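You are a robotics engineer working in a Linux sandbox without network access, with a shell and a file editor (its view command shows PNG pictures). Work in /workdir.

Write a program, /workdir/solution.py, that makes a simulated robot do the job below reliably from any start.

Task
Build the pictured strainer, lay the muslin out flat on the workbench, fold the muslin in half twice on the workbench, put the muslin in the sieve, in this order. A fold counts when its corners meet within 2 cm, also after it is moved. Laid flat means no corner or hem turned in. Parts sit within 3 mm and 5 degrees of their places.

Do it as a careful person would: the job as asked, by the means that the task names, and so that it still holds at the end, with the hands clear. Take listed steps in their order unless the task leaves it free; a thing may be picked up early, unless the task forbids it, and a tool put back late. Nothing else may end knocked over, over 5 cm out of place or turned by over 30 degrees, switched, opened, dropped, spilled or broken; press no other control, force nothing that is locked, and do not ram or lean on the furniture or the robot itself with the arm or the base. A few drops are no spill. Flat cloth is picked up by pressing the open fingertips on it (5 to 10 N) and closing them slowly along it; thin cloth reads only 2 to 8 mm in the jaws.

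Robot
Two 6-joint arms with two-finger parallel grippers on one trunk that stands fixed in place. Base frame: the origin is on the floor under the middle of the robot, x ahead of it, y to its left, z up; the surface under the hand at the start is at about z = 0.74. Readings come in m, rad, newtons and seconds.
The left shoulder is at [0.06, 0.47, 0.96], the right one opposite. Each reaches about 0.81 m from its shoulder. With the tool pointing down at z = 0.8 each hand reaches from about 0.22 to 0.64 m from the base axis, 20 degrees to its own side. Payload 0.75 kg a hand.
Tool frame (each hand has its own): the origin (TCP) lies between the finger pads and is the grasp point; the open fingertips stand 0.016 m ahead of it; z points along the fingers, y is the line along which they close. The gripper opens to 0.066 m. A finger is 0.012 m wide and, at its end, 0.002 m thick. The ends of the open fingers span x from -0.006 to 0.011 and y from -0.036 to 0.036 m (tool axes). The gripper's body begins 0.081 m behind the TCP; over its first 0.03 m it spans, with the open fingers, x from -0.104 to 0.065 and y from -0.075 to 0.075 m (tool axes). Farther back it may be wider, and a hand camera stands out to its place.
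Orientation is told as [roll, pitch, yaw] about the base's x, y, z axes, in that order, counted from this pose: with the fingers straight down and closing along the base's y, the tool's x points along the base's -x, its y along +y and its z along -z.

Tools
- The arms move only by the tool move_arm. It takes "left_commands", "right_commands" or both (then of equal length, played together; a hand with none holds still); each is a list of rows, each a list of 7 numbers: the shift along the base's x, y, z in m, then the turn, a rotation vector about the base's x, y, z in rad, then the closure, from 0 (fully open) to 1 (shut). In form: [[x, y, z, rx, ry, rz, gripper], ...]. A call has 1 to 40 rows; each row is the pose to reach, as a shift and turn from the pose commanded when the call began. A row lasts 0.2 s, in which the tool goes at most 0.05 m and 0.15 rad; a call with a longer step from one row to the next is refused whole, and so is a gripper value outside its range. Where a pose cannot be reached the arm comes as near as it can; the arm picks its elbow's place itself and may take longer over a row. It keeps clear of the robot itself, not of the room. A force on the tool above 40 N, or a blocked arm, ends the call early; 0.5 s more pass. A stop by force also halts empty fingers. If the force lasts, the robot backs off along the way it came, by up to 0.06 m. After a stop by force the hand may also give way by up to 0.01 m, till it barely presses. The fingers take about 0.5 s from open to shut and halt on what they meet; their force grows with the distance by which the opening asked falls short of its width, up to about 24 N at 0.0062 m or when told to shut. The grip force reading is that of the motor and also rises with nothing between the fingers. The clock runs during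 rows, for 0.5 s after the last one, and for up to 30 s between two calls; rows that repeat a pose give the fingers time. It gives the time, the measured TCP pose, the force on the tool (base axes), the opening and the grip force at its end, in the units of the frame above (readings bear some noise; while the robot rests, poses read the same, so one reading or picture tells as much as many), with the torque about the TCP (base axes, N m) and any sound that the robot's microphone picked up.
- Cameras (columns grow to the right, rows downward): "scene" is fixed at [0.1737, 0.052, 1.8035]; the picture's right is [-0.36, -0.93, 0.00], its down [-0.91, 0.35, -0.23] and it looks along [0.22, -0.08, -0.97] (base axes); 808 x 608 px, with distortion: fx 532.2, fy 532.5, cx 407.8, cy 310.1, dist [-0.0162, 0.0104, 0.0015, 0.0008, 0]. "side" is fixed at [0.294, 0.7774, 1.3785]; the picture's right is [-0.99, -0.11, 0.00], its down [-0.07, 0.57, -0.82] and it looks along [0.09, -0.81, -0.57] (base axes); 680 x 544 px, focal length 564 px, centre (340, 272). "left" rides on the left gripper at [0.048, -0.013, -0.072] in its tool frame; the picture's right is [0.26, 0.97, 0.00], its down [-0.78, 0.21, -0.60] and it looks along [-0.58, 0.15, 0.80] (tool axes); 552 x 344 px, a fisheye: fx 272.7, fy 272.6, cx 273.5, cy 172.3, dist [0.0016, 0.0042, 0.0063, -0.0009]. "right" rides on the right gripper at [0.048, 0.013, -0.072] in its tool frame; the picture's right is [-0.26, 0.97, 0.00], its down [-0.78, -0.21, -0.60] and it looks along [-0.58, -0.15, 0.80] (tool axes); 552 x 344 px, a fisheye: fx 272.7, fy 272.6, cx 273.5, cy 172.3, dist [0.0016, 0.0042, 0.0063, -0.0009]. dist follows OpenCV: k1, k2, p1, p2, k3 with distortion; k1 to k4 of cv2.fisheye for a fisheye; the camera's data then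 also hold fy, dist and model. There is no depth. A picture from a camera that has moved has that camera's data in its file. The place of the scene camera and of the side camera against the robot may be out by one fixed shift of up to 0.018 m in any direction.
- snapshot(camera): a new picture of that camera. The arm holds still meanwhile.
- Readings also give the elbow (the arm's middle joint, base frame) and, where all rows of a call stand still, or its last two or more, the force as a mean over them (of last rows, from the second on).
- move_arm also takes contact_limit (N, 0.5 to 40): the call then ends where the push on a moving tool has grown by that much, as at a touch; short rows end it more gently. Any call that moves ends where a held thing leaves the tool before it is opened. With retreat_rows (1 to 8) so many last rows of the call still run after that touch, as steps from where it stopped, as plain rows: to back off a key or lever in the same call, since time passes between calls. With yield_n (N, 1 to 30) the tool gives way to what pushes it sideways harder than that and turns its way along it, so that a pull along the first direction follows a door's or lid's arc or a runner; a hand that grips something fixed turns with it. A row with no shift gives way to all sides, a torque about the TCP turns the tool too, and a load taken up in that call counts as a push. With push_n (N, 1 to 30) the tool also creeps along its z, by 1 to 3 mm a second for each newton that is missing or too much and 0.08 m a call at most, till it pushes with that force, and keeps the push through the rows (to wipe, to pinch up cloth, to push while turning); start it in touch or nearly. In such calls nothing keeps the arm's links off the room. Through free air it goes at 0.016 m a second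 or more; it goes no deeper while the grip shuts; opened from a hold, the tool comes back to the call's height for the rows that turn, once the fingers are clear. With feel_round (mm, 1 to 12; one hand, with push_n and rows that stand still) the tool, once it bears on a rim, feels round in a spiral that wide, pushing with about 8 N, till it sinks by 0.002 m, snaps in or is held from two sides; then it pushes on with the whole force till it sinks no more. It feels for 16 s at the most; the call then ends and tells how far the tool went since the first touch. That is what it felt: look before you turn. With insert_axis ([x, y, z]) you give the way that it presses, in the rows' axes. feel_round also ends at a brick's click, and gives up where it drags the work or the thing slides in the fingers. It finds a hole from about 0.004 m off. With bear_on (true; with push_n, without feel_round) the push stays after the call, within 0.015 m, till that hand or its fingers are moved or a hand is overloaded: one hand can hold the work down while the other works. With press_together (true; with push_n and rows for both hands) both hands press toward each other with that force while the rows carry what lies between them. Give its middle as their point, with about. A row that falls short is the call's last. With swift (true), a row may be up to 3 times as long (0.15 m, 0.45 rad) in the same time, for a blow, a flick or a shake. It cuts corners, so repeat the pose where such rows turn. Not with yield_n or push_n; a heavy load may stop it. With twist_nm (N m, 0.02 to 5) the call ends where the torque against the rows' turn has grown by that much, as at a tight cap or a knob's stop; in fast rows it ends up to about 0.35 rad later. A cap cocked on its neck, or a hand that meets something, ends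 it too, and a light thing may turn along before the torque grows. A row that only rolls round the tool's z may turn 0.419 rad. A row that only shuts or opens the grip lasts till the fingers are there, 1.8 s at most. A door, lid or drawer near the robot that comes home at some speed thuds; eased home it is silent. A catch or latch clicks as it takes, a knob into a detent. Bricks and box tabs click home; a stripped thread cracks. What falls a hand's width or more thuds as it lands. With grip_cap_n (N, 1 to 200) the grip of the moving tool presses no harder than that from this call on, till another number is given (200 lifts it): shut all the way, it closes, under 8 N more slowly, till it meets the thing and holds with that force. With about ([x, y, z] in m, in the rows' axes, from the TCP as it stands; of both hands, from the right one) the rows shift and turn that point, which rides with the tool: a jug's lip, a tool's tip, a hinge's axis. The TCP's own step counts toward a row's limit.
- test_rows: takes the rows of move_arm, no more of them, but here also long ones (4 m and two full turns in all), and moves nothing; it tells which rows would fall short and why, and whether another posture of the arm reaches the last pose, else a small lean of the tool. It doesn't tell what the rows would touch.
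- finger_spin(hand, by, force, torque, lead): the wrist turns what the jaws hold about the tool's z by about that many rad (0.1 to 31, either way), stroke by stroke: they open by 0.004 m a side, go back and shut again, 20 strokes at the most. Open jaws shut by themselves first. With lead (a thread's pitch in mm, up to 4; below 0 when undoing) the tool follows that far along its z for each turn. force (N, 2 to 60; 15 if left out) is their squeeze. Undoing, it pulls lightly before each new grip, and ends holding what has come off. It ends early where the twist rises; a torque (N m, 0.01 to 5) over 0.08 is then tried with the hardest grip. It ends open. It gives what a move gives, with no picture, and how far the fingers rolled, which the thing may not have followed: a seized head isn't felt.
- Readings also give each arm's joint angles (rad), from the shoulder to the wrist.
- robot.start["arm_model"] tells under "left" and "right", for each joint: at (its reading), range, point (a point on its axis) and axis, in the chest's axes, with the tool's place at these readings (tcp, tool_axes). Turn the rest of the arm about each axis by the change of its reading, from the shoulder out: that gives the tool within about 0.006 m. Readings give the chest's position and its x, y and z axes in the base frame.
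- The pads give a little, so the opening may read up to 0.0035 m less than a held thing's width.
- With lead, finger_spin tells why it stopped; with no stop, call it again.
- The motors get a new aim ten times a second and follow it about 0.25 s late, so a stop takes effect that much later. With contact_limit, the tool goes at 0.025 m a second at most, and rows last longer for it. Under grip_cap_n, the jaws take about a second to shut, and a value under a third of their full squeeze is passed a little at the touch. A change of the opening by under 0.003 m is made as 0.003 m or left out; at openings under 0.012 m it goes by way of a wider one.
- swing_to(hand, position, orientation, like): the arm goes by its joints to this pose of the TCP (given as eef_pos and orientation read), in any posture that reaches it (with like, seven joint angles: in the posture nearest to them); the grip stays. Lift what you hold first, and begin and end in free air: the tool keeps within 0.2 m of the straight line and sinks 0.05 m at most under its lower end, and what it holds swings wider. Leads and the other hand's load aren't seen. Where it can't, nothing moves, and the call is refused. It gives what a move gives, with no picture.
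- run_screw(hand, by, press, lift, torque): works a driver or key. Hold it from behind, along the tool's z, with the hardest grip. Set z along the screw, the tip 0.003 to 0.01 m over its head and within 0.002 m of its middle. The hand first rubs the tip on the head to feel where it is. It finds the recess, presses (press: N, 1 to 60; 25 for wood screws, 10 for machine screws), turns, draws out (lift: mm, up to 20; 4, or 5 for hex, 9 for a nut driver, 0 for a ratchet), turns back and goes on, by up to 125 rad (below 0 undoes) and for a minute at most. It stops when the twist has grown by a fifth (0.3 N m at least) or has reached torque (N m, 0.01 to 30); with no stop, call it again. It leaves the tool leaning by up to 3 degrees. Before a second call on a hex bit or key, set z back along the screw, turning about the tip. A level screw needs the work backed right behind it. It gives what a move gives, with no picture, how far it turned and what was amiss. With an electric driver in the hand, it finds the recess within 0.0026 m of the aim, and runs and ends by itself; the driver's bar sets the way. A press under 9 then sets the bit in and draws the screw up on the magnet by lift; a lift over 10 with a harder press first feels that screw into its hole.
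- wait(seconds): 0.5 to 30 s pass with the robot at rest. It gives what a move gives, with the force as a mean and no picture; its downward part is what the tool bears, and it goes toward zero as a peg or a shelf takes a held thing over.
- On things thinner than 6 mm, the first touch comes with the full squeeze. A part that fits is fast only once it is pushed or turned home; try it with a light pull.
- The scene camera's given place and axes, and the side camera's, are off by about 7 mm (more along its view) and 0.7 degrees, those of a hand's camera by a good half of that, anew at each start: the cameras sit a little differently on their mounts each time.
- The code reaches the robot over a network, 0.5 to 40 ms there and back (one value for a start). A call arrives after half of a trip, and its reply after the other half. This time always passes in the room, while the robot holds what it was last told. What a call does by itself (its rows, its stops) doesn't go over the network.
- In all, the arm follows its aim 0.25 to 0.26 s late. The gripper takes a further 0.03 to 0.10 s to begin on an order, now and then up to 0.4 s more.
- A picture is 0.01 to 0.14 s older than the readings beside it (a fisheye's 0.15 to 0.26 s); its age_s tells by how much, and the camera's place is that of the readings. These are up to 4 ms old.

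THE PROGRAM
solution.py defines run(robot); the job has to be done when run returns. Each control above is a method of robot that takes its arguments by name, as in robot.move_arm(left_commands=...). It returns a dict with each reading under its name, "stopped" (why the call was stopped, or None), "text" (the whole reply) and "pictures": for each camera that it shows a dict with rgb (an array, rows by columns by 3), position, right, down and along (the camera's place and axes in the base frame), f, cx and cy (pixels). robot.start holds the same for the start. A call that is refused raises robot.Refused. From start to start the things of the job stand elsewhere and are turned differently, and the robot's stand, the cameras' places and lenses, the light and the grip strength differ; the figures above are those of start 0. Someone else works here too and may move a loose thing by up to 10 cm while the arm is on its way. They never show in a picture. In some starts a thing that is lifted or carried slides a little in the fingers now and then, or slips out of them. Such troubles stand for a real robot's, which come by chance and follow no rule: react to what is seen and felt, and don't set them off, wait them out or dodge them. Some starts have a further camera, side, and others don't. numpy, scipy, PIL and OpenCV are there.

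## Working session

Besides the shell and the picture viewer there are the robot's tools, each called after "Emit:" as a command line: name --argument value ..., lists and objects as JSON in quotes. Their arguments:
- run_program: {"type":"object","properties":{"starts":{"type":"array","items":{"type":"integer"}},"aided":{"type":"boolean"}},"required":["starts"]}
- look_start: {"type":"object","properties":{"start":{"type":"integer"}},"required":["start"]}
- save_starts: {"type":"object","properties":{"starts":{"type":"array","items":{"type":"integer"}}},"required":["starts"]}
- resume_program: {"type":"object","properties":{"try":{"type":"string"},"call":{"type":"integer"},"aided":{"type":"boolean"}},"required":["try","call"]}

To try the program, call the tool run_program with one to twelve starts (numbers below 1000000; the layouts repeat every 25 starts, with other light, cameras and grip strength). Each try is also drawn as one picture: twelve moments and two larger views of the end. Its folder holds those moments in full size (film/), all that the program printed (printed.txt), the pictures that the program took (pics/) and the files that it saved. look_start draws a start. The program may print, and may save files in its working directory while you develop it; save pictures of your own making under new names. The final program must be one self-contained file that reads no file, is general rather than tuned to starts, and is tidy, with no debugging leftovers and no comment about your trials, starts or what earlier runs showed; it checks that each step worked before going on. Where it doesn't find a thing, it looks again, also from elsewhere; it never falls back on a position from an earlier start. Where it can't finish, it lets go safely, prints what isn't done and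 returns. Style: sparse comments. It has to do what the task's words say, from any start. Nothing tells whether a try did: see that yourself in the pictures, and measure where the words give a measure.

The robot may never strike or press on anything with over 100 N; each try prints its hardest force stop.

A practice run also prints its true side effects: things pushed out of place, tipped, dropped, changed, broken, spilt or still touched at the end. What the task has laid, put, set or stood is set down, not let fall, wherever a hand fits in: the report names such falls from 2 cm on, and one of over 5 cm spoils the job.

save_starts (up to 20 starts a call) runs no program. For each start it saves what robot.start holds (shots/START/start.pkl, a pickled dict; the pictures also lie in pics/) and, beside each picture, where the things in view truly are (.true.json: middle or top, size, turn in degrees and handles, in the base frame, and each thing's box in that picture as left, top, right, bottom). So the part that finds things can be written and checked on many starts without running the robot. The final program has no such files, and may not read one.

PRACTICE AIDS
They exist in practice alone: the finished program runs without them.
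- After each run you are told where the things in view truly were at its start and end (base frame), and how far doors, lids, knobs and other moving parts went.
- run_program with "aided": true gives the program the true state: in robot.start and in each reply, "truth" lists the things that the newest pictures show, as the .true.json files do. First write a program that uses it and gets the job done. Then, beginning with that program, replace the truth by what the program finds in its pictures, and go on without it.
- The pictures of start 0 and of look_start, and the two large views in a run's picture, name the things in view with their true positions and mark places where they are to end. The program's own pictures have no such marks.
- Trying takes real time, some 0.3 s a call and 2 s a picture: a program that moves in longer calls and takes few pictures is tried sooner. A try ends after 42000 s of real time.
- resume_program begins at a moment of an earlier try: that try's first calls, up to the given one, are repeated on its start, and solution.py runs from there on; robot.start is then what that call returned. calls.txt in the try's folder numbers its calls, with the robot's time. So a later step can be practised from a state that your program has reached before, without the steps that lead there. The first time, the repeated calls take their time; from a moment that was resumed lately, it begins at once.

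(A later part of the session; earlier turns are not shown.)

View /workdir/v/a.png

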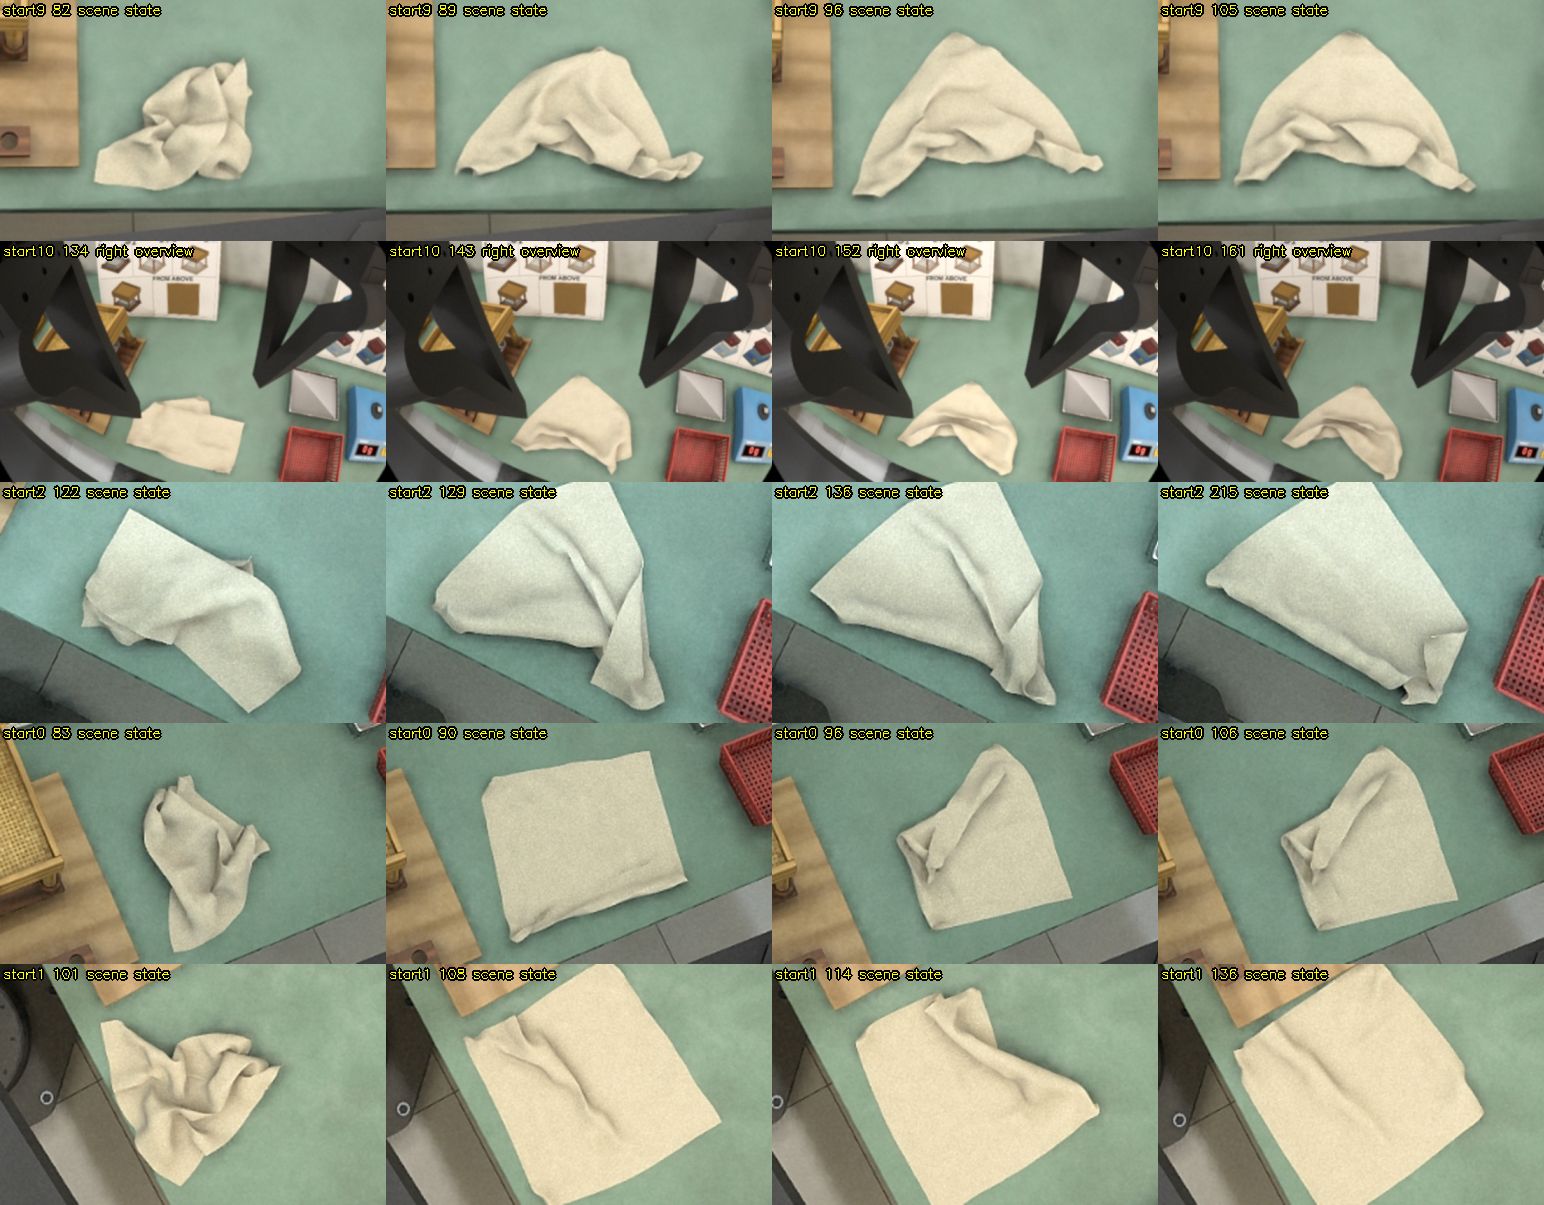

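```bash
cd /workdir
ls runs/046_start4 | head -20; ls -la --time-style=full-iso runs/046_start4/log.txt runs/046_start10/log.txt solution.py | cut -c30-; cut -c1-190 runs/046_start4/build.txt | tail -32; cat runs/046_start4/log.txt | cut -c1-200
```

```text
build.txt
calls.txt
film
film.png
log.txt
pics
printed.txt
snap001.pkl
snap002.pkl
snap003.pkl
snap004.pkl
snap005.pkl
snap006.pkl
snap007.pkl
snap008.pkl
snap009.pkl
snap010.pkl
snap011.pkl
snap012.pkl
snap013.pkl
83 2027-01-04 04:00:47.538568518 +0000 runs/046_start10/log.txt
39 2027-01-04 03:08:36.373312538 +0000 runs/046_start4/log.txt
65 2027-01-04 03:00:23.454843496 +0000 solution.py
  hover 26 0.84 0.73 off [ 0.2316 -0.3257 27.622 ] held [23.3655 -0.0875 42.704 ] tilt [ 0.1714 -0.218 ] ('TRUE', array([-1. , -0.1, 25.5]), 1)
  probe [ 0.7377 -1.1794 15.9049]
  felt [ 2.9766 -1.0411  6.1875]
  felt [ 2.6563 -0.1055  2.0278]
  planted 0.45 [ -1.0316  -4.8359 -14.7827] [ 0.5573 -0.3784] ('TRUE', array([ 0. , -0.2,  0.5]), 0)
relocate 0.875 0.9393939393939394 [-0.6432  0.6532] [-0.007  -0.4272]
corner (1, -1) left 0.52 95.7 0.7882370909655363
  leg seen 0.74 [0.4015 2.631  0.291 ]
  leg seen 0.93 [ 2.8957 -1.164   0.1304]
  socket 34 0.51 0.6 [-0.9333  2.3798  0.0871]
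  hover 35 0.87 0.39 off [-3.6089 -0.593  46.9308] held [25.9673 -2.6711 39.6934] tilt [1.7797 4.4387] ('TRUE', array([ 0.4, -3. ,  0.5]), 2)
  hover 36 0.68 0.4 off [-0.5897  1.2009 27.264 ] held [26.458  -2.0765 41.0867] tilt [ 0.5875 -0.8974] ('TRUE', array([-0.5, -0.3, -0.5]), 0)
  hover 37 0.74 0.26 off [ 0.0809 -0.7441 27.8653] held [25.3166 -1.5876 42.2902] tilt [-3.0508  1.2029] ('TRUE', array([ 0.6, -1.2, -0.5]), 0)
  hover 38 0.67 0.23 off [ 4.9763  8.1664 37.8038] held [30.537  -2.0382 43.6566] tilt [ 1.476  -0.8998] ('TRUE', array([ 0.1,  0.2, -0.5]), 0)
  hover 39 0.71 0.18 off [ 4.6614 -4.1039 32.5805] held [23.5969 -0.8321 43.3709] tilt [-3.9729  2.1848] ('TRUE', array([ 2.2, -0.6,  0.5]), 1)
  hover 40 0.51 0.41 off [-8.3246  4.9254 29.6801] held [28.8976 -1.8181 42.2895] tilt [ 2.7602 -1.3467] ('TRUE', array([ 1.1,  0.3, -0.5]), 0)
  hover 41 0.83 0.27 off [ 3.8529  1.7188 23.0503] held [23.9999 -0.9203 43.1362] tilt [-2.4548  1.2029] ('TRUE', array([ 1.1,  0.3, -0.5]), 0)
  probe [-6.484  -0.2484 11.9103]
  felt [-0.2682 10.1577  1.253 ]
  planted 0.84 [-4.9497  6.2771  8.9672] [1.0738 0.9185] ('TRUE', array([ 1.5,  0. , -0.5]), 0)
corner (1, 1) left 0.16 135.0 0.08577648678601972
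  leg seen 0.93 [-0.6517  1.0485 -1.0744]
  leg seen 0.77 [1.9739 0.4101 0.0103]
  socket 47 0.16 0.18 [ 3.8036  2.581  -0.0029]
relocate 0.84375 0.7954545454545454 [0. 0.] [ 0.1783 -0.7383]
relocate 0.846875 0.7803030303030303 [-0.0053  0.0061] [ 0.1735 -0.8173]
relocate 0.846875 0.7878787878787878 [ 0.0013 -0.0065] [ 0.2037 -0.7915]
relocate 0.846875 0.7954545454545454 [-0.0104 -0.0044] [ 0.1944 -0.8473]
relocate 0.84375 0.7954545454545454 [-0.0077 -0.0001] [ 0.1654 -0.8351]
relocate 0.840625 0.7878787878787878 [-0.0077  0.0052] [ 0.1647 -0.8376]
relocate 0.846875 0.8181818181818182 [-0.003  -0.0038] [ 0.196  -0.8636]
relocate 0.840625 0.7803030303030303 [-0.002  -0.0032] [ 0.183  -0.9175]
FAIL a leg does not go into its socket
```

```bash
cd /workdir && cat src/build.py
```

```text
RACK = [(-0.126, w) for w in (-0.15, -0.09, -0.03, 0.03)]
SEAT = BOARD + 0.111
DEPTH = SOCKET_TOP - SOCKET_FLOOR
CORNERS = ((1, -1), (1, 1), (-1, -1), (-1, 1))
GRIP = 0.049
LEVEL = [0.01, 0.01, 0.0015, 0.006, 0.006, 0.05]
RING = Outline.join([circle(DEPTH * UP, 0.0111, RISE, 48), circle(DEPTH * UP, 0.0168, STEP, 48)])


def leaning(p, yaw, lean):
    return frame(spin(2, yaw) @ spin(1, -lean) @ DOWN, p)


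def strain_at(arm, T, rise):
    """How awkward it is for an arm to work at a pose and above it: stretched out, or with its wrist nearly straight."""
    cost = 0.0
    for P in (T, shifted(T, rise * UP)):
        q = arm.ik(P)
        if not arm.reaches(P, 0.03) or q[4] < 0.33:
            return np.inf
        cost = max(cost, 0.7 * (0.95 - q[2]), 0.5 * (0.6 - q[4]))
    return cost


def plumb(T, p):
    """T stood upright at p by the least turn."""
    axis = np.cross(T[:3, 2], UP)
    return frame(rot(unit(axis) * np.arcsin(min(norm(axis), 1))) @ T[:3, :3], p)


def sieve_hull(T):
    return apply(T, np.vstack([square(SIEVE, z, STEP).points for z in (0, SIEVE_TALL)]))


class Builder:
    def __init__(self, job):
        self.job, self.rig = job, job.rig
        self.planted, self.racked = [], list(RACK)

    def slot(self, place):
        return apply(self.job.board, [*place, 0])

    def socket(self, corner):
        return apply(self.job.stand, [corner[0] * SOCKET, corner[1] * SOCKET, SOCKET_FLOOR])

    def behind_legs(self, view, hidden):
        for corner in self.planted:
            cover(view, leg_hull(frame(np.eye(3), self.socket(corner))), hidden)
        return hidden

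    def see_held_leg(self, view, arm, held):
        """The leg's pose in the hand, where it may have slid or pivoted about the closing line."""
        across = unit(np.cross([0, 1, 0], held[:3, 2]))
        leg = arm.pose @ frame(np.column_stack([across, np.cross(held[:3, 2], across), held[:3, 2]]), held[:3, 3])
        fits = []
        for shift, slide, pivot in ((0.002, 0.007, 0.04), (0.007, 0.025, 0.3)):
            fits.append(fit_leg(view, leg, inv(held)[2, 3], (shift, 0.002), slide, (0.04, pivot)))
            if fits[0][1] > 0.8:
                break
        leg, seen = fits[0] if fits[-1][1] < fits[0][1] + 0.1 else fits[-1]
        return inv(arm.pose) @ leg, seen

    def see_ring(self, view, floor, hidden, span):
        ring, seen = settle_on(view, RING, frame(np.eye(3), floor), [0.003] * 2 + [1e-5] * 4, [(span, 0.0005)] * 2 + [FIXED] * 4, hidden, (3, 2))
        return ring[:3, 3], seen

    def see_socket(self, view, corner, hidden, span):
        """Where the hand's camera has a socket's floor, or None."""
        middle = [corner[0] * SOCKET, corner[1] * SOCKET, SOCKET_FLOOR]
        pivot = frame(np.eye(3), middle)
        grid = [(span, 0.0015), (span, 0.0015), FIXED, FIXED, FIXED, (4 * span, 0.012)]
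        both = Outline.join([STAND_EDGES.moved(inv(pivot)), RING])
        rough, share = settle_on(view, both, self.job.stand @ pivot, [0.01, 0.01, 0.0005, 0.003, 0.003, 0.05], grid, self.behind_legs(view, hidden))
        floor, seen = self.see_ring(view, rough[:3, 3], hidden, 0.0015)
        trace_build('  socket', view.number, round(share, 2), round(seen, 2), (rough[:3, 3] - self.socket(corner)) * 1000)
        if share + seen < 0.8:
            return None
        self.job.stand = level(flat(rough @ inv(pivot)), BOARD)
        return floor if seen > 0.4 else rough[:3, 3]

    def things(self, but=None):
        """Points on the legs that stand about."""
        feet = [self.socket(c) for c in self.planted] + [self.slot(p) for p in self.racked if p != but]
        return np.reshape([p + z * UP for p in feet for z in (0.04, 0.06, 0.08, 0.1, 0.115)], (-1, 3))

    def best_yaw(self, arm, foot, lean, things):
        """Cost and yaw of the best way to have a leaning hand round a leg that stands at a place."""
        ways = [(np.inf, 0.0)]
        for aside in np.arange(-1.0, 1.01, 0.2):
            T = leaning(foot + GRIP * UP, arm.bearing(foot) + aside, lean)
            cost = strain_at(arm, T, 0.09)
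            if np.isfinite(cost):
                room = min(clearance(shifted(T, z * UP), things) for z in (0, 0.02))
                ways.append((cost + 0.2 * abs(aside) + 30 * max(0.02 - room, 0), arm.bearing(foot) + aside))
        return min(ways)

    def plan_leg(self, corner):
        """Arm, place in the rack, lean and yaw for taking a leg to a socket."""
        ways = []
        for arm in self.rig.arms:
            for lean in np.arange(0.1, 0.8, 0.06):
                cost = self.best_yaw(arm, self.socket(corner), lean, self.things())[0] + 0.5 * lean + 2 * max(lean - 0.45, 0)
                for place in self.racked * bool(np.isfinite(cost)):
                    more, yaw = self.best_yaw(arm, self.slot(place), lean, self.things(place))
                    ways.append((cost + 0.5 * more, arm, place, lean, yaw))
        best = min(ways, key=lambda way: way[0], default=[np.inf])
        if not np.isfinite(best[0]):
            raise Failure('no leg is in reach for one of the sockets')
        trace_build('corner', corner, best[1].name, round(best[3], 2), self.rig.clock, best[0])
        return best[1:]

    def clear_off(self, arm, width=0.046):
        self.rig.jaws({arm: width})
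        self.rig.go(arm, shifted(arm.pose, max(BOARD + LEG + 0.03 - arm.p[2], 0.01) * UP))

    def take_leg(self, arm, foot, yaw, lean):
        """Grips a standing leg and lifts it; gives its pose in the hand."""
        rig, leg = self.rig, frame(rotz(yaw), foot)
        above = leaning(foot + (LEG + 0.03) * UP, yaw, lean)
        rig.go(arm, shifted(arm.pose, max(above[2, 3] - arm.p[2], 0) * UP), above, step=0.048, grip=0.35)
        for span in (0.012, 0.004):
            leg, seen = fit_leg(rig.look(arm), leg, 0.0, (span, span), 0.004, (0.0, 0.0), 0.012)
            trace_build('  leg seen', round(seen, 2), (leg[:3, 3] - foot) * 1000)
            if seen < 0.45:
                return None
            grasp = leaning(at(apply(leg, GRIP * UP), foot[2] + GRIP), yaw, lean)
            if apart(arm.pose, grasp)[0] > 0.002:
                rig.go(arm, shifted(grasp, max(arm.p[2] - grasp[2, 3], 0) * UP), grasp, step=0.025)
        rig.jaws({arm: 0}, 3)
        if not 0.014 < arm.width < 0.022:
            return None
        held = inv(arm.pose) @ leg
        held[1, 3] = 0
        rig.go(arm, shifted(arm.pose, 0.025 * UP), step=0.012)
        return held

    def survey_socket(self, arm, held, corner, lean):
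        """Holds the leg over or beside its socket, where the hand's camera sees the ring; gives the socket's floor."""
        rig, floor = self.rig, self.socket(corner)
        cost, yaw = self.best_yaw(arm, floor, lean, self.things())
        if not np.isfinite(cost):
            return None
        view = rig.look(arm)
        hidden = cover(view, leg_hull(arm.pose @ held), fingers(view))
        over = plumb(level([0, 0, yaw - yaw_and_tilt(arm.pose)[0]]) @ arm.pose @ held, floor + 0.052 * UP) @ inv(held)

        def merit(T):
            pixels = view.project(apply(arm.pose @ inv(T), RING.points + floor))
            return np.mean(view.inside(pixels, 8) & (sample(hidden, pixels[None])[0] == 0)) - 4 * apart(T, over)[0]

        spots = [shifted(over, rotz(yaw) @ [a, b, 0]) for a in np.arange(-0.03, 0.021, 0.01) for b in np.arange(-0.03, 0.031, 0.01)]
        spot = max((T for T in spots if arm.reaches(T, 0.02)), key=merit, default=over)
        rig.go(arm, shifted(arm.pose, max(BOARD + 0.065 - (arm.pose @ held)[2, 3], 0) * UP), shifted(spot, max(arm.p[2] - spot[2, 3], 0.008) * UP), spot)
        view = rig.look(arm)
        return self.see_socket(view, corner, cover(view, leg_hull(arm.pose @ held), fingers(view)), 0.012)

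    def align_leg(self, arm, held, floor, aside, corner):
        """Brings the held leg plumb over a socket, with an offset; gives its pose in the hand and the pose it is to have."""
        leg = plumb(arm.pose @ held, floor)
        self.rig.go(arm, *(shifted(leg, z * UP) @ inv(held) for z in (0.052, DEPTH + 0.016)), step=0.02)
        for k in range(7):
            view = self.rig.look(arm)
            held, seen = self.see_held_leg(view, arm, held)
            if arm.width < 0.014 or seen < 0.4:
                return None
            now = arm.pose @ held
            ring, sure = self.see_ring(view, floor, cover(view, leg_hull(now), fingers(view)), 0.005)
            floor = ring if sure > 0.45 else floor
            leg, off = plumb(now, floor + aside), now[:3, 3] - floor - aside
            trace_build('  hover', view.number, round(seen, 2), round(sure, 2), 'off', off * 1000, 'held', held[:3, 3] * 1000, 'tilt', np.degrees(now[:2, 2]), dev_leg(self, view, corner))
            if k == 6 or (norm(off[:2]) < 0.0006 + 0.0001 * k and DEPTH + 0.002 < off[2] < DEPTH + 0.013 and norm(now[:2, 2]) < 0.02):
                return held, leg
            self.rig.ease_down(arm, shifted(leg, (DEPTH + 0.007) * UP) @ inv(held))

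    def sink_leg(self, arm, held, leg):
        """Works the held leg down with a light, circling push, since a hard one wedges it; gives how high its foot stays."""
        def height():
            return (arm.pose @ held - leg)[2, 3]

        for _ in range(4):
            top = height()
            radius = np.array([-0.004, 0.002] if top > DEPTH - 0.006 else [-0.002, 0.001])
            helix = [[*toward(0.9 * k) * radius * min(0.5 + k / 10, 1, 14 - k), max(top - 0.002 - 0.0005 * k, 0)] for k in range(15)]
            self.rig.play({arm: [shifted(leg, rotz(arm.bearing(arm.p)) @ d) @ inv(held) for d in helix]}, forces={arm: [-1.5 * UP] * 15})
            held = self.see_held_leg(self.rig.look(arm), arm, held)[0]
            trace_build('  felt', (arm.pose @ held - leg)[:3, 3] * 1000)
            if height() < 0.006 or top - height() < 0.002:
                break
        return height()

    def insert_leg(self, arm, held, corner, lean):
        """Gets the held leg's foot into a socket; gives the pose that it is to have and its height above that, or None if it is lost."""
        for aside in (DEV_ASIDE[len(self.planted)], 0.0, 0.0015, -0.0015, 0.0, 0.003, -0.003, 0.0):
            floor = self.survey_socket(arm, held, corner, lean)
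            if floor is None and arm.width > 0.014:
                self.job.relocate()
            aside *= at(toward(arm.bearing(arm.p)), 0.0)
            aligned = floor is not None and self.align_leg(arm, held, floor, aside, corner)
            if arm.width < 0.014:
                return None
            if aligned:
                held, leg = aligned
                self.rig.go(arm, shifted(leg, (DEPTH - 0.01) * UP) @ inv(held), step=0.004, gain=0)
                trace_build('  probe', (arm.pose @ held - leg)[:3, 3] * 1000)
                height = self.sink_leg(arm, held, shifted(leg, -aside))
                if height < DEPTH - 0.005:
                    return shifted(leg, -aside), height
                self.rig.go(arm, shifted(leg, (DEPTH + 0.016) * UP) @ inv(held), step=0.008)
        raise Failure('a leg does not go into its socket')

    def plant_leg(self, arm, held, corner, lean):
        rig, inserted = self.rig, self.insert_leg(arm, held, corner, lean)
        if inserted is None:
            return False
        leg, height = inserted
        for k in range(3):
            rig.jaws({arm: 0.026}, 2)
            if height < 0.009 or k == 2:
                break
            T, seen = fit_leg(rig.look(arm), shifted(leg, height / 2 * UP), DEPTH, (0.005, 0.005), height / 2 + 0.004, (0.1, 0.1), DEPTH)
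            trace_build('  caged', round(seen, 2), (T - leg)[2, 3] * 1000)
            if seen < 0.5 or T[2, 3] - leg[2, 3] < 0.007:
                break
            rig.jaws({arm: 0}, 2)
            height = self.sink_leg(arm, inv(arm.pose) @ T, leg)
        self.clear_off(arm)
        view = rig.look(arm)
        T, seen = fit_leg(view, leg, 0.0, (0.004, 0.004), 0.025, (0.06, 0.06), DEPTH)
        trace_build('  planted', round(seen, 2), (T[:3, 3] - leg[:3, 3]) * 1000, np.degrees(T[:2, 2]), dev_leg(self, view, corner))
        return seen > 0.6 and abs(T[2, 3] - leg[2, 3]) < 0.015

    def legs(self):
        missed = []
        while len(self.planted) < 4:
            corner = CORNERS[len(self.planted)]
            arm, place, lean, yaw = self.plan_leg(corner)
            self.job.park(self.rig.other(arm))
            held = self.take_leg(arm, self.slot(place), yaw, lean)
            if held is not None or missed.count(place) > 1:
                self.racked.remove(place)
            if held is not None and self.plant_leg(arm, held, corner, lean):
                self.planted.append(corner)
            else:
                missed.append(place)
                self.clear_off(arm)
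                self.job.relocate()

    def see_sieve(self, view, T, grid, sigma, hidden):
        return settle_on(view, sieve_outline(apply(inv(T), view.eye)), T, sigma, grid, hidden, (6, 4, 3, 2))

    def sieve_grips(self, sieve):
        """Ways to carry the sieve by a wall: cost, arm, its pose in the sieve, and the sieve's quarter turns on the legs."""
        seat = shifted(self.job.stand, (SEAT - BOARD) * UP)
        legs = np.array([self.socket(c)[:2] for c in self.planted])
        for arm in self.rig.arms:
            for wall in range(4):
                for yaw in (0, np.pi):
                    local = quarter(wall) @ frame(rotz(yaw), [0, SIEVE - SIEVE_WALL / 2, SIEVE_TALL - 0.003])
                    for k in range(4):
                        ends = [sieve @ local, seat @ quarter(k) @ local]
                        twist = [abs(wrap(heading(T[:, 0]) - arm.bearing(T[:3, 3]))) for T in ends]
                        if max(twist) < 1.4 and norm(legs - ends[0][:2, 3]).min() > 0.11:
                            for lean in np.arange(0, 0.8, 0.06):
                                hand = leaning(np.zeros(3), 0, lean)
                                cost = 0.5 * strain_at(arm, ends[0] @ hand, 0.15) + strain_at(arm, ends[1] @ hand, 0.05)
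                                yield cost + 0.6 * lean + 0.1 * sum(twist) + 0.3 * apart(*ends)[1], arm, local @ hand, k

    def watch(self, arms, sieve, span):
        """Poses of the sieve and the stand from the scene camera and some hands' cameras together."""
        views = [self.rig.look(arm) for arm in arms] + [self.rig.look()]
        masks = [fingers(view) for view in views]
        grid = [(span, 0.002)] * 3 + [(4 * span, 0.015)] * 2 + [FIXED]
        sieve, _ = self.see_sieve(views[0], sieve, grid, [0.005] * 3 + [0.03] * 3, masks[0])
        stand, sights = self.job.stand, []
        for k, (view, mask) in enumerate(zip(views, masks)):
            def eye(x, k=k, view=view):
                return inv(view.pose @ nudge(x[9 + 6 * k:15 + 6 * k]))

            def base(x, eye=eye):
                return eye(x) @ stand @ level(x[6:9])

            under = cover(view, sieve_hull(sieve), mask.copy())
            sights += [(view, sieve_outline(apply(inv(sieve), view.eye)), mask, lambda x, eye=eye: eye(x) @ sieve @ nudge(x)),
                       (view, STAND_EDGES, self.behind_legs(view, under.copy()), base)]
            if view.fisheye:
                sights.append((view, legs_outline(apply(inv(stand), view.eye)), under, base))
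        sigma = [0.005] * 3 + [0.03] * 3 + [0.003, 0.003, 0.02] + ([0.002] * 3 + [0.008] * 3) * len(arms) + [0.0005] * 6
        x, _, found = refine(sights, np.zeros(len(sigma)), sigma, (6, 4, 3, 2))
        self.job.stand = stand @ level(x[6:9])
        self.counts = [len(f[0]) for f in found]
        self.view = views[-1]
        return sieve @ nudge(x)

    def misplaced(self, sieve):
        """How far each of the sieve's holes is from its place on the legs."""
        seat = shifted(self.job.stand, (SEAT - BOARD) * UP)
        seat = seat @ quarter(round(heading((inv(seat) @ sieve)[:, 0]) / (np.pi / 2)))
        holes = at(np.array(CORNERS) * SOCKET, 0.0)
        E = inv(seat) @ sieve
        trace_build('  watch', self.view.number, self.counts, 'off', (sieve - seat)[:3, 3] * 1000, np.degrees(rotvec(E[:3, :3])), dev_sieve(self, self.view))
        return seat, apply(sieve, holes) - apply(seat, holes)

    def take_sieve(self):
        """Grips the sieve by a wall; gives the arm, its pose in the sieve, and the sieve's quarter turns on the legs."""
        rig = self.rig
        sieve, seen = find_sieve(rig.look())
        cost, arm, local, turns = min(self.sieve_grips(sieve), key=lambda way: way[0], default=[np.inf] * 4)
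        if not np.isfinite(cost):
            return None
        trace_build('sieve', seen, arm.name, cost, local[:3, 3], turns, rig.clock)
        rig.go(arm, shifted(sieve @ local, 0.17 * UP), shifted(sieve @ local, 0.1 * UP), step=0.048, grip=0.45)
        for height in (0.032, 0.0):
            view = rig.look(arm)
            new, seen = self.see_sieve(view, sieve, [(0.012, 0.001), (0.012, 0.001), FIXED, FIXED, FIXED, (0.036, 0.006)], LEVEL, fingers(view))
            trace_build('  seen', seen, (new - sieve)[:3, 3] * 1000, np.degrees(rotvec(new[:3, :3] @ sieve[:3, :3].T)))
            sieve = new
            if seen < 0.48:
                break
            rig.go(arm, shifted(sieve @ local, (arm.pose - sieve @ local)[2, 3] * UP), shifted(sieve @ local, height * UP), step=0.01 + height / 2)
            if rig.halted:
                break
        else:
            rig.jaws({arm: 0}, 3)
            trace_build('  width', arm.width)
            if 0.004 < arm.width < 0.013:
                return arm, inv(sieve) @ arm.pose, turns
        self.clear_off(arm, 0.036)
        return None

    def lower_sieve(self, arms, local, aside):
        """Lines the held sieve up over the legs and lowers it part of the way; gives its seat, its offsets and the hand's pose in it."""
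        arm = arms[1]
        for i in range(6):
            sieve = self.watch(arms, arm.pose @ inv(local), 0.004 if i else 0.008)
            seat, off = self.misplaced(sieve)
            local = inv(sieve) @ arm.pose
            if norm((off - aside)[:, :2]).max() < 0.0015 + 0.0002 * i and np.ptp(off[:, 2]) < 0.004 and off[:, 2].max() < 0.04:
                break
            self.rig.ease_down(arm, shifted(seat, aside + 0.033 * UP) @ local)
        self.rig.go(arm, shifted(seat, aside + 0.006 * UP) @ local, step=0.005, gain=0)
        sieve = self.watch(arms, arm.pose @ inv(local), 0.008)
        return *self.misplaced(sieve), inv(sieve) @ arm.pose

    def mount_sieve(self, arm, local, turns):
        """Sets the held sieve on the legs while the other hand's camera watches; tells whether it sits."""
        rig, stand, watcher = self.rig, self.job.stand, self.rig.other(arm)
        rig.go(arm, shifted(arm.pose, 0.03 * UP), shifted(arm.pose, 0.16 * UP), step=0.02)
        if arm.width < 0.004:
            self.clear_off(arm)
            return False
        post = peer(watcher, apply(stand, [-0.26, 0.2 * watcher.side, 0.26]), apply(stand, [0, 0, 0.07]))
        rig.move({arm: [shifted(stand, (SEAT - BOARD + 0.048) * UP) @ quarter(turns) @ local], watcher: [post]})
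        for aside in (0.0, 0.0, 0.0025, -0.0025, 0.0, 0.0045, -0.0045, 0.0):
            if arm.width < 0.004:
                break
            seat, off, local = self.lower_sieve((watcher, arm), local, aside * at(unit((stand - post)[:2, 3]), 0.0))
            if off[:, 2].max() < 0.014:
                rig.go(arm, shifted(seat, -0.001 * UP) @ local, step=0.005, gain=0)
                rig.jaws({arm: 0.036}, 2)
                rig.go(arm, shifted(arm.pose, 0.08 * UP))
                sieve = self.watch((watcher, arm), seat, 0.006)
                seat, off = self.misplaced(sieve)
                if np.abs(off[:, 2]).max() < 0.006 and norm(off).max() < 0.009:
                    return True
                rig.go(arm, sieve @ local, step=0.025)
                rig.jaws({arm: 0}, 3)
            rig.go(arm, shifted(arm.pose, 0.025 * UP), shifted(seat, 0.04 * UP) @ local, step=0.01)
        else:
            raise Failure('the sieve does not go on the legs')
        self.clear_off(arm)
        return False

    def sieve(self):
        for _ in range(5):
            self.job.relocate()
            hold = self.take_sieve()
            if hold and self.mount_sieve(*hold):
                self.job.park()
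                trace_build('  end', dev_sieve(self, self.rig.look()), [dev_leg(self, None, c)[1:] for c in CORNERS])
                return
        raise Failure('the sieve is not on the legs')
```

```bash
cd /workdir && python3 raw.py 3 1 046_start4 28 29 30 31 34 44 && cat src/job.py && sed -n 1,200p src/parts.py
```

```text
class Job:
    def __init__(self, robot):
        self.rig = Rig(robot)
        self.left, self.right = self.rig.arms
        self.stand = self.board = None

    def rest(self, arm):
        return frame(rotz(arm.side * 0.2) @ DOWN, [0.22, arm.side * 0.55, 1.1])

    def park(self, *arms):
        arms = [arm for arm in arms or self.rig.arms if apart(arm.pose, self.rest(arm))[0] > 0.03 or not arm.synced]
        paths = {arm: [shifted(arm.pose, max(1.0 - arm.p[2], 0) * UP), self.rest(arm)] for arm in arms if arm.synced or arm.p[2] < 0.97}
        if paths:
            self.rig.move(paths, step=0.048)
        for arm in arms:
            if not arm.synced:
                self.rig.swing(arm, self.rest(arm))

    def calibrate(self):
        for _ in range(3):
            self.park()
            self.rig.scene_pose = None
            scene = self.rig.look()
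            stand, seen = find_stand(scene)
            if seen < 0.45:
                continue
            survey = Survey(self.rig, scene, stand)
            for arm in self.rig.arms:
                good = survey.calibrate(arm)
                self.park(arm)
                if not good:
                    break
            else:
                self.stand, self.board = survey.part(0, survey.x), survey.part(1, survey.x)
                self.survey = survey
                return
        raise Failure('the drip stand was not found')

    def relocate(self):
        """Parks the hands and follows the stand and the board if they have been moved."""
        self.park()
        view = self.rig.look()
        near = locate(view, STAND_EDGES, flat(self.stand), BOARD, 0.009, 0.06)
        stand, seen = near if near[1] > 0.55 else max(near, find_stand(view), key=lambda fit: fit[1])
        if seen > 0.4 and norm(apply(stand, STAND_EDGES.points) - apply(self.stand, STAND_EDGES.points)).max() > 0.003:
            self.stand = stand
        board, sure = locate(view, BOARD_EDGES, flat(self.board), BOARD, 0.009, 0.06)
        if sure < 0.5:
            board, sure = locate(view, BOARD_EDGES, flat(self.stand @ BOARD_FROM_STAND), BOARD, 0.03, 0.15)
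        trace_build('relocate', seen, sure, (stand - self.stand)[:2, 3] * 1000, (board - self.board)[:2, 3] * 1000)
        if sure > 0.5 and apart(board, self.board)[0] > 0.003:
            self.board = board


BOARD = BENCH + 0.008
SOCKET, SOCKET_TOP = 0.0884, 0.0293
SOCKET_FLOOR = 0.006
LEG, LEG_BODY, LEG_RADIUS = 0.125, 0.1073, 0.01
SIEVE, SIEVE_TALL, SIEVE_WALL, MESH = 0.1052, 0.048, 0.009, 0.024
FIXED = (0, 1)
ROOM = Plan([0.16, -0.8], [0.84, 0.8], 0.004)


def level(x, z=0.0):
    return frame(rotz(x[2]), [x[0], x[1], z])


def flat(T):
    return np.array([T[0, 3], T[1, 3], heading(T[:, 0])])


def stand_outline():
    hole, ring = circle([SOCKET, SOCKET, SOCKET_TOP], 0.0105, RISE), circle([SOCKET, SOCKET, SOCKET_TOP], 0.0168, RISE)
    ring.out *= -1
    rings = [o.moved(quarter(k)) for k in range(4) for o in (hole, ring)]
    return Outline.join(rings + [square(0.1061, 0.0046, RISE, 0.035, 16), square(0.0702, 0.0463, RIDGE, 0.022, 16)])


def board_outline():
    u, w, z = 0.156, 0.2365, 0.0102
    rack = [[-0.1465, 0.058, z], [-0.1465, -0.178, z], [-0.1065, -0.178, z], [-0.1065, 0.058, z]]
    return Outline.join([line([-u, -w, 0], [-u, w, 0], [-1, 0, 0], STEP, 30), line([-u, -w, 0], [u, -w, 0], [0, -1, 0], STEP, 24),
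                         line([u, -w, 0], [u, 0, 0], [1, 0, 0], STEP, 16), line([-u, w, 0], [0.07 - u, w, 0], [0, 1, 0], STEP, 12),
                         line(rack[0], rack[1], [-1, 0, 0], RISE, 20), line(rack[1], rack[2], [0, -1, 0], RISE, 5),
                         line(rack[2], rack[3], [1, 0, 0], RISE, 20), line(rack[3], rack[0], [0, 1, 0], RISE, 5)])


def sieve_outline(eye):
    """Edges of a sieve that stands on the origin, as seen from an eye."""
    parts, inner = [], SIEVE - SIEVE_WALL
    for k in range(4):
        out = apply(inv(quarter(k)), eye)[0]
        edges = [(SIEVE, SIEVE_TALL), (inner, SIEVE_TALL)] + [(SIEVE - 0.001, 0.0)] * int(out > SIEVE + 0.04)
        edges += [(inner, MESH)] * int(out < inner - 0.08)
        parts += [line([half, 0.005 - half, z], [half, half - 0.005, z], [1, 0, 0], STEP, 30).moved(quarter(k)) for half, z in edges]
    return Outline.join(parts)


def leg_outline(eye, buried=0.0):
    """Edges of a leg that stands on the origin, as seen from an eye: its sides, its top and its foot."""
    lines = []
    for radius, low, high, n in ((LEG_RADIUS, buried + 0.003, 0.058, 22), (LEG_RADIUS, 0.072, 0.103, 20), (0.005, 0.109, 0.117, 8)):
        for s in (-1, 1):
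            out = at(toward(heading(eye) + s * np.arccos(min(radius / norm(eye[:2]), 1))), 0.0)
            lines.append(line(radius * out + low * UP, radius * out + high * UP, out, STEP, n))
    top, foot = circle(LEG_BODY * UP, LEG_RADIUS, STEP, 48), circle(np.zeros(3), LEG_RADIUS, RISE, 64)
    foot.out *= -1
    top = top[top.out[:, :2] @ unit(eye[:2]) > (-0.6 if eye[2] > LEG_BODY + 0.02 else 0.2)]
    return Outline.join(lines[:4]), Outline.join([top, *lines[4:]]), foot[(foot.out[:, :2] @ unit(eye[:2]) < -0.35) & (buried == 0)]


def legs_outline(eye):
    """Sides of the four legs in a stand on the origin."""
    feet = [quarter(k) @ frame(np.eye(3), [SOCKET, SOCKET, SOCKET_FLOOR]) for k in range(4)]
    return Outline.join([leg_outline(apply(inv(T), eye), 0.04)[0].moved(T) for T in feet])


def node_shift(view, leg, span):
    """How far along a leg its node, which is at half its length, shows from where it is expected."""
    shifts = np.arange(-span - 0.003, span + 0.003, 0.0003)
    arc = LEG_RADIUS * toward(heading(apply(inv(leg), view.eye)) + np.linspace(-0.7, 0.7, 29)).T
    skin = at(np.broadcast_to(arc, (len(shifts), *arc.shape)), LEG / 2 + shifts[:, None])
    grey = sample(shade(view), view.project(apply(leg, skin))).mean(-1)
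    detail = ndimage.gaussian_filter(grey, (0.7, 2.5)) - ndimage.gaussian_filter(grey, (3, 2.5))
    return shifts[10 + np.argmax(ndimage.gaussian_filter1d(np.mean(detail ** 2, 1), 3)[10:-10])]


def fit_leg(view, leg, pivot, shift, slide, tilt, buried=0.0):
    """A leg's pose near a guess, searched by shifts, slides along its axis and tilts about a point on it; and the share seen."""
    hidden, mid, top = fingers(view), frame(np.eye(3), pivot * UP), frame(np.eye(3), LEG_BODY * UP)

    def edges():
        return leg_outline(apply(inv(leg), view.eye), buried)

    def scan(outline, moves):
        score = sweep(view, inv(view.pose) @ leg @ np.array(moves), outline, hidden)
        return leg @ moves[np.argmax(score - 0.015 * np.abs(np.linspace(-1, 1, len(moves))))]

    grid = [(shift[0], 0.001), (shift[1], 0.001), FIXED, (tilt[0], 0.02), (tilt[1], 0.02), FIXED]
    sigma = [0.005, 0.005, 1e-4, tilt[0] + 0.01, tilt[1] + 0.01, 1e-4]
    leg = settle_on(view, edges()[0].moved(inv(mid)), leg @ mid, sigma, grid, hidden, (5, 3, 2))[0] @ inv(mid)
    if apply(inv(leg), view.eye)[2] > LEG + 0.04:
        leg = scan(edges()[1], [frame(np.eye(3), d * UP) for d in np.arange(-slide, slide, 0.0003)])
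    else:
        leg = leg @ frame(np.eye(3), node_shift(view, leg, slide) * UP)
    if not buried:
        axis = unit(np.cross(UP, apply(inv(leg), view.eye)))
        leg = scan(edges()[2], [top @ nudge([0, 0, 0, *(a * axis)]) @ inv(top) for a in np.arange(-0.07, 0.07, 0.002)])
    T, seen = settle_on(view, Outline.join(edges()).moved(inv(mid)), leg @ mid, [0.002] * 3 + [0.02, 0.02, 1e-4], [FIXED] * 6, hidden, (3, 2))
    return T @ inv(mid), seen


def cover(view, points, mask=None):
    """Adds the hull of some points to a mask."""
    mask = np.zeros((view.h, view.w), np.uint8) if mask is None else mask
    hull = cv2.convexHull(np.clip(view.project(points), -3000, 3000).astype(np.int32))
    cv2.fillConvexPoly(mask, hull, 1)
    cv2.polylines(mask, [hull], True, 1, 5)
    return mask


def leg_hull(T):
    return apply(T, np.vstack([circle(z * UP, LEG_RADIUS + 0.001, STEP, 12).points for z in (0, 0.06, LEG)]))


def settle_on(view, outline, T, sigma, grid, hidden=None, reaches=(4, 3, 2)):
    """Pose of an outline near T, and the share of its edges in view that agree. The search starts from a grid of nudges."""
    axes = [np.arange(-span, span + 1e-9, step) for span, step in grid]
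    x = np.stack(np.meshgrid(*axes), -1).reshape(-1, 6)
    poses = np.tile(np.eye(4), (len(x), 1, 1))
    poses[:, :3, :3], poses[:, :3, 3] = rot(x[:, 3:]), x[:, :3]
    base = inv(view.pose) @ T
    best = x[np.argmax(sweep(view, base @ poses, outline[::2], hidden))]
    x, _, found = refine([(view, outline, hidden, lambda x: base @ nudge(x))], best, sigma, reaches)
    px, _, visible = trace(view, base @ nudge(x), outline)
    if hidden is not None:
        visible &= sample(hidden, px[None])[0] == 0
    return T @ nudge(x), len(found[0][0]) / max(visible.sum(), 0.25 * len(outline))


STAND_EDGES, BOARD_EDGES = stand_outline(), board_outline()


def tints(view):
    """Redness, blueness and brightness of each pixel, counted from those of the green bench."""
    if not hasattr(view, 'tint'):
        log = np.log(cv2.GaussianBlur(view.rgb.astype(np.float32), (0, 0), 0.8) + 8)
        t = np.dstack([log[..., 0] - log[..., 1], log[..., 2] - log[..., 1], log[..., 1]])
        green = (t[..., 0] + t[..., 1] < -0.17) & (t[..., 0] < -0.05) & (t[..., 1] < 0.05) & (t[..., 2] > 4.0)
        view.tint = t - (np.median(t[green], 0) if green.sum() > 500 else np.float32([-0.2, -0.14, 5.0]))
    return view.tint


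def ramp(value, low, high):
    return np.clip((value - low) / (high - low), 0, 1)


def disc_mean(image, inner, outer):
    n = int(outer / ROOM.step) + 1
    r = np.hypot(*np.mgrid[-n:n + 1, -n:n + 1]) * ROOM.step
    kernel = ((r >= inner) & (r <= outer)).astype(np.float32)
    return cv2.filter2D(image.astype(np.float32), -1, kernel / kernel.sum(), borderType=cv2.BORDER_CONSTANT)


def peak(score):
    return ROOM.world(np.unravel_index(np.argmax(score), score.shape)[::-1])


def locate(view, outline, guess, z, span, turn, hidden=None, step=0.003):
    """Level pose of an outline near a guess, and the share of its edges that were seen."""
    shifts, turns = np.arange(-span, span + 1e-6, step), np.arange(-turn, turn + 1e-6, step * 10)
    grid = np.stack(np.meshgrid(shifts, shifts, turns), -1).reshape(-1, 3) + guess
    poses = np.tile(frame(np.eye(3), z * UP), (len(grid), 1, 1))
    poses[:, :3, :3], poses[:, :2, 3] = rot(grid[:, 2:] * UP), grid[:, :2]
    eye = inv(view.pose)
    best = grid[np.argmax(sweep(view, eye @ poses, outline[::3], hidden))]
    x, _, found = refine([(view, outline, hidden, lambda x: eye @ level(best + x, z))], np.zeros(3), [0.01, 0.01, 0.1], (3, 2, 2))
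    return level(best + x, z), len(found[0][0]) / len(outline)


def upright(T):
    """The same square with its axes nearest to the robot's."""
    x = flat(T)
    return level([x[0], x[1], wrap(x[2], np.pi / 2)], T[2, 3])


def find_stand(view):
    a, b, _ = ROOM.draw(view, BOARD + 0.03, tints(view)).transpose(2, 0, 1)
    steel = ramp(a, 0.05, 0.1) * ramp(a, 0.3, 0.24) * ramp(b, -0.05, 0.02)
    wood = ramp(a, 0.24, 0.3) * ramp(b, -0.5, -0.35)
    guess = peak(disc_mean(steel, 0, 0.06) * disc_mean(wood, 0.085, 0.12))
    T, seen = locate(view, STAND_EDGES, [*guess, 0], BOARD, 0.021, np.pi / 4)
    return upright(T), seen


def find_sieve(view, z=BOARD):
    a, b, _ = ROOM.draw(view, z + 0.035, tints(view)).transpose(2, 0, 1)
    straw = ramp(a, 0.22, 0.3) * ramp(b, -0.22, -0.32) * ramp(b, -0.85, -0.7)
    guess = peak(disc_mean(straw, 0, 0.11) - 0.5 * disc_mean(straw, 0.14, 0.16))
    T = level([*guess, 0], z)
    for span, turn in ((0.021, np.pi / 4), (0.012, 0.06)):
        T, seen = locate(view, sieve_outline(apply(inv(T), view.eye)), flat(T), z, span, turn, step=span / 7)
    return upright(T), seen
```

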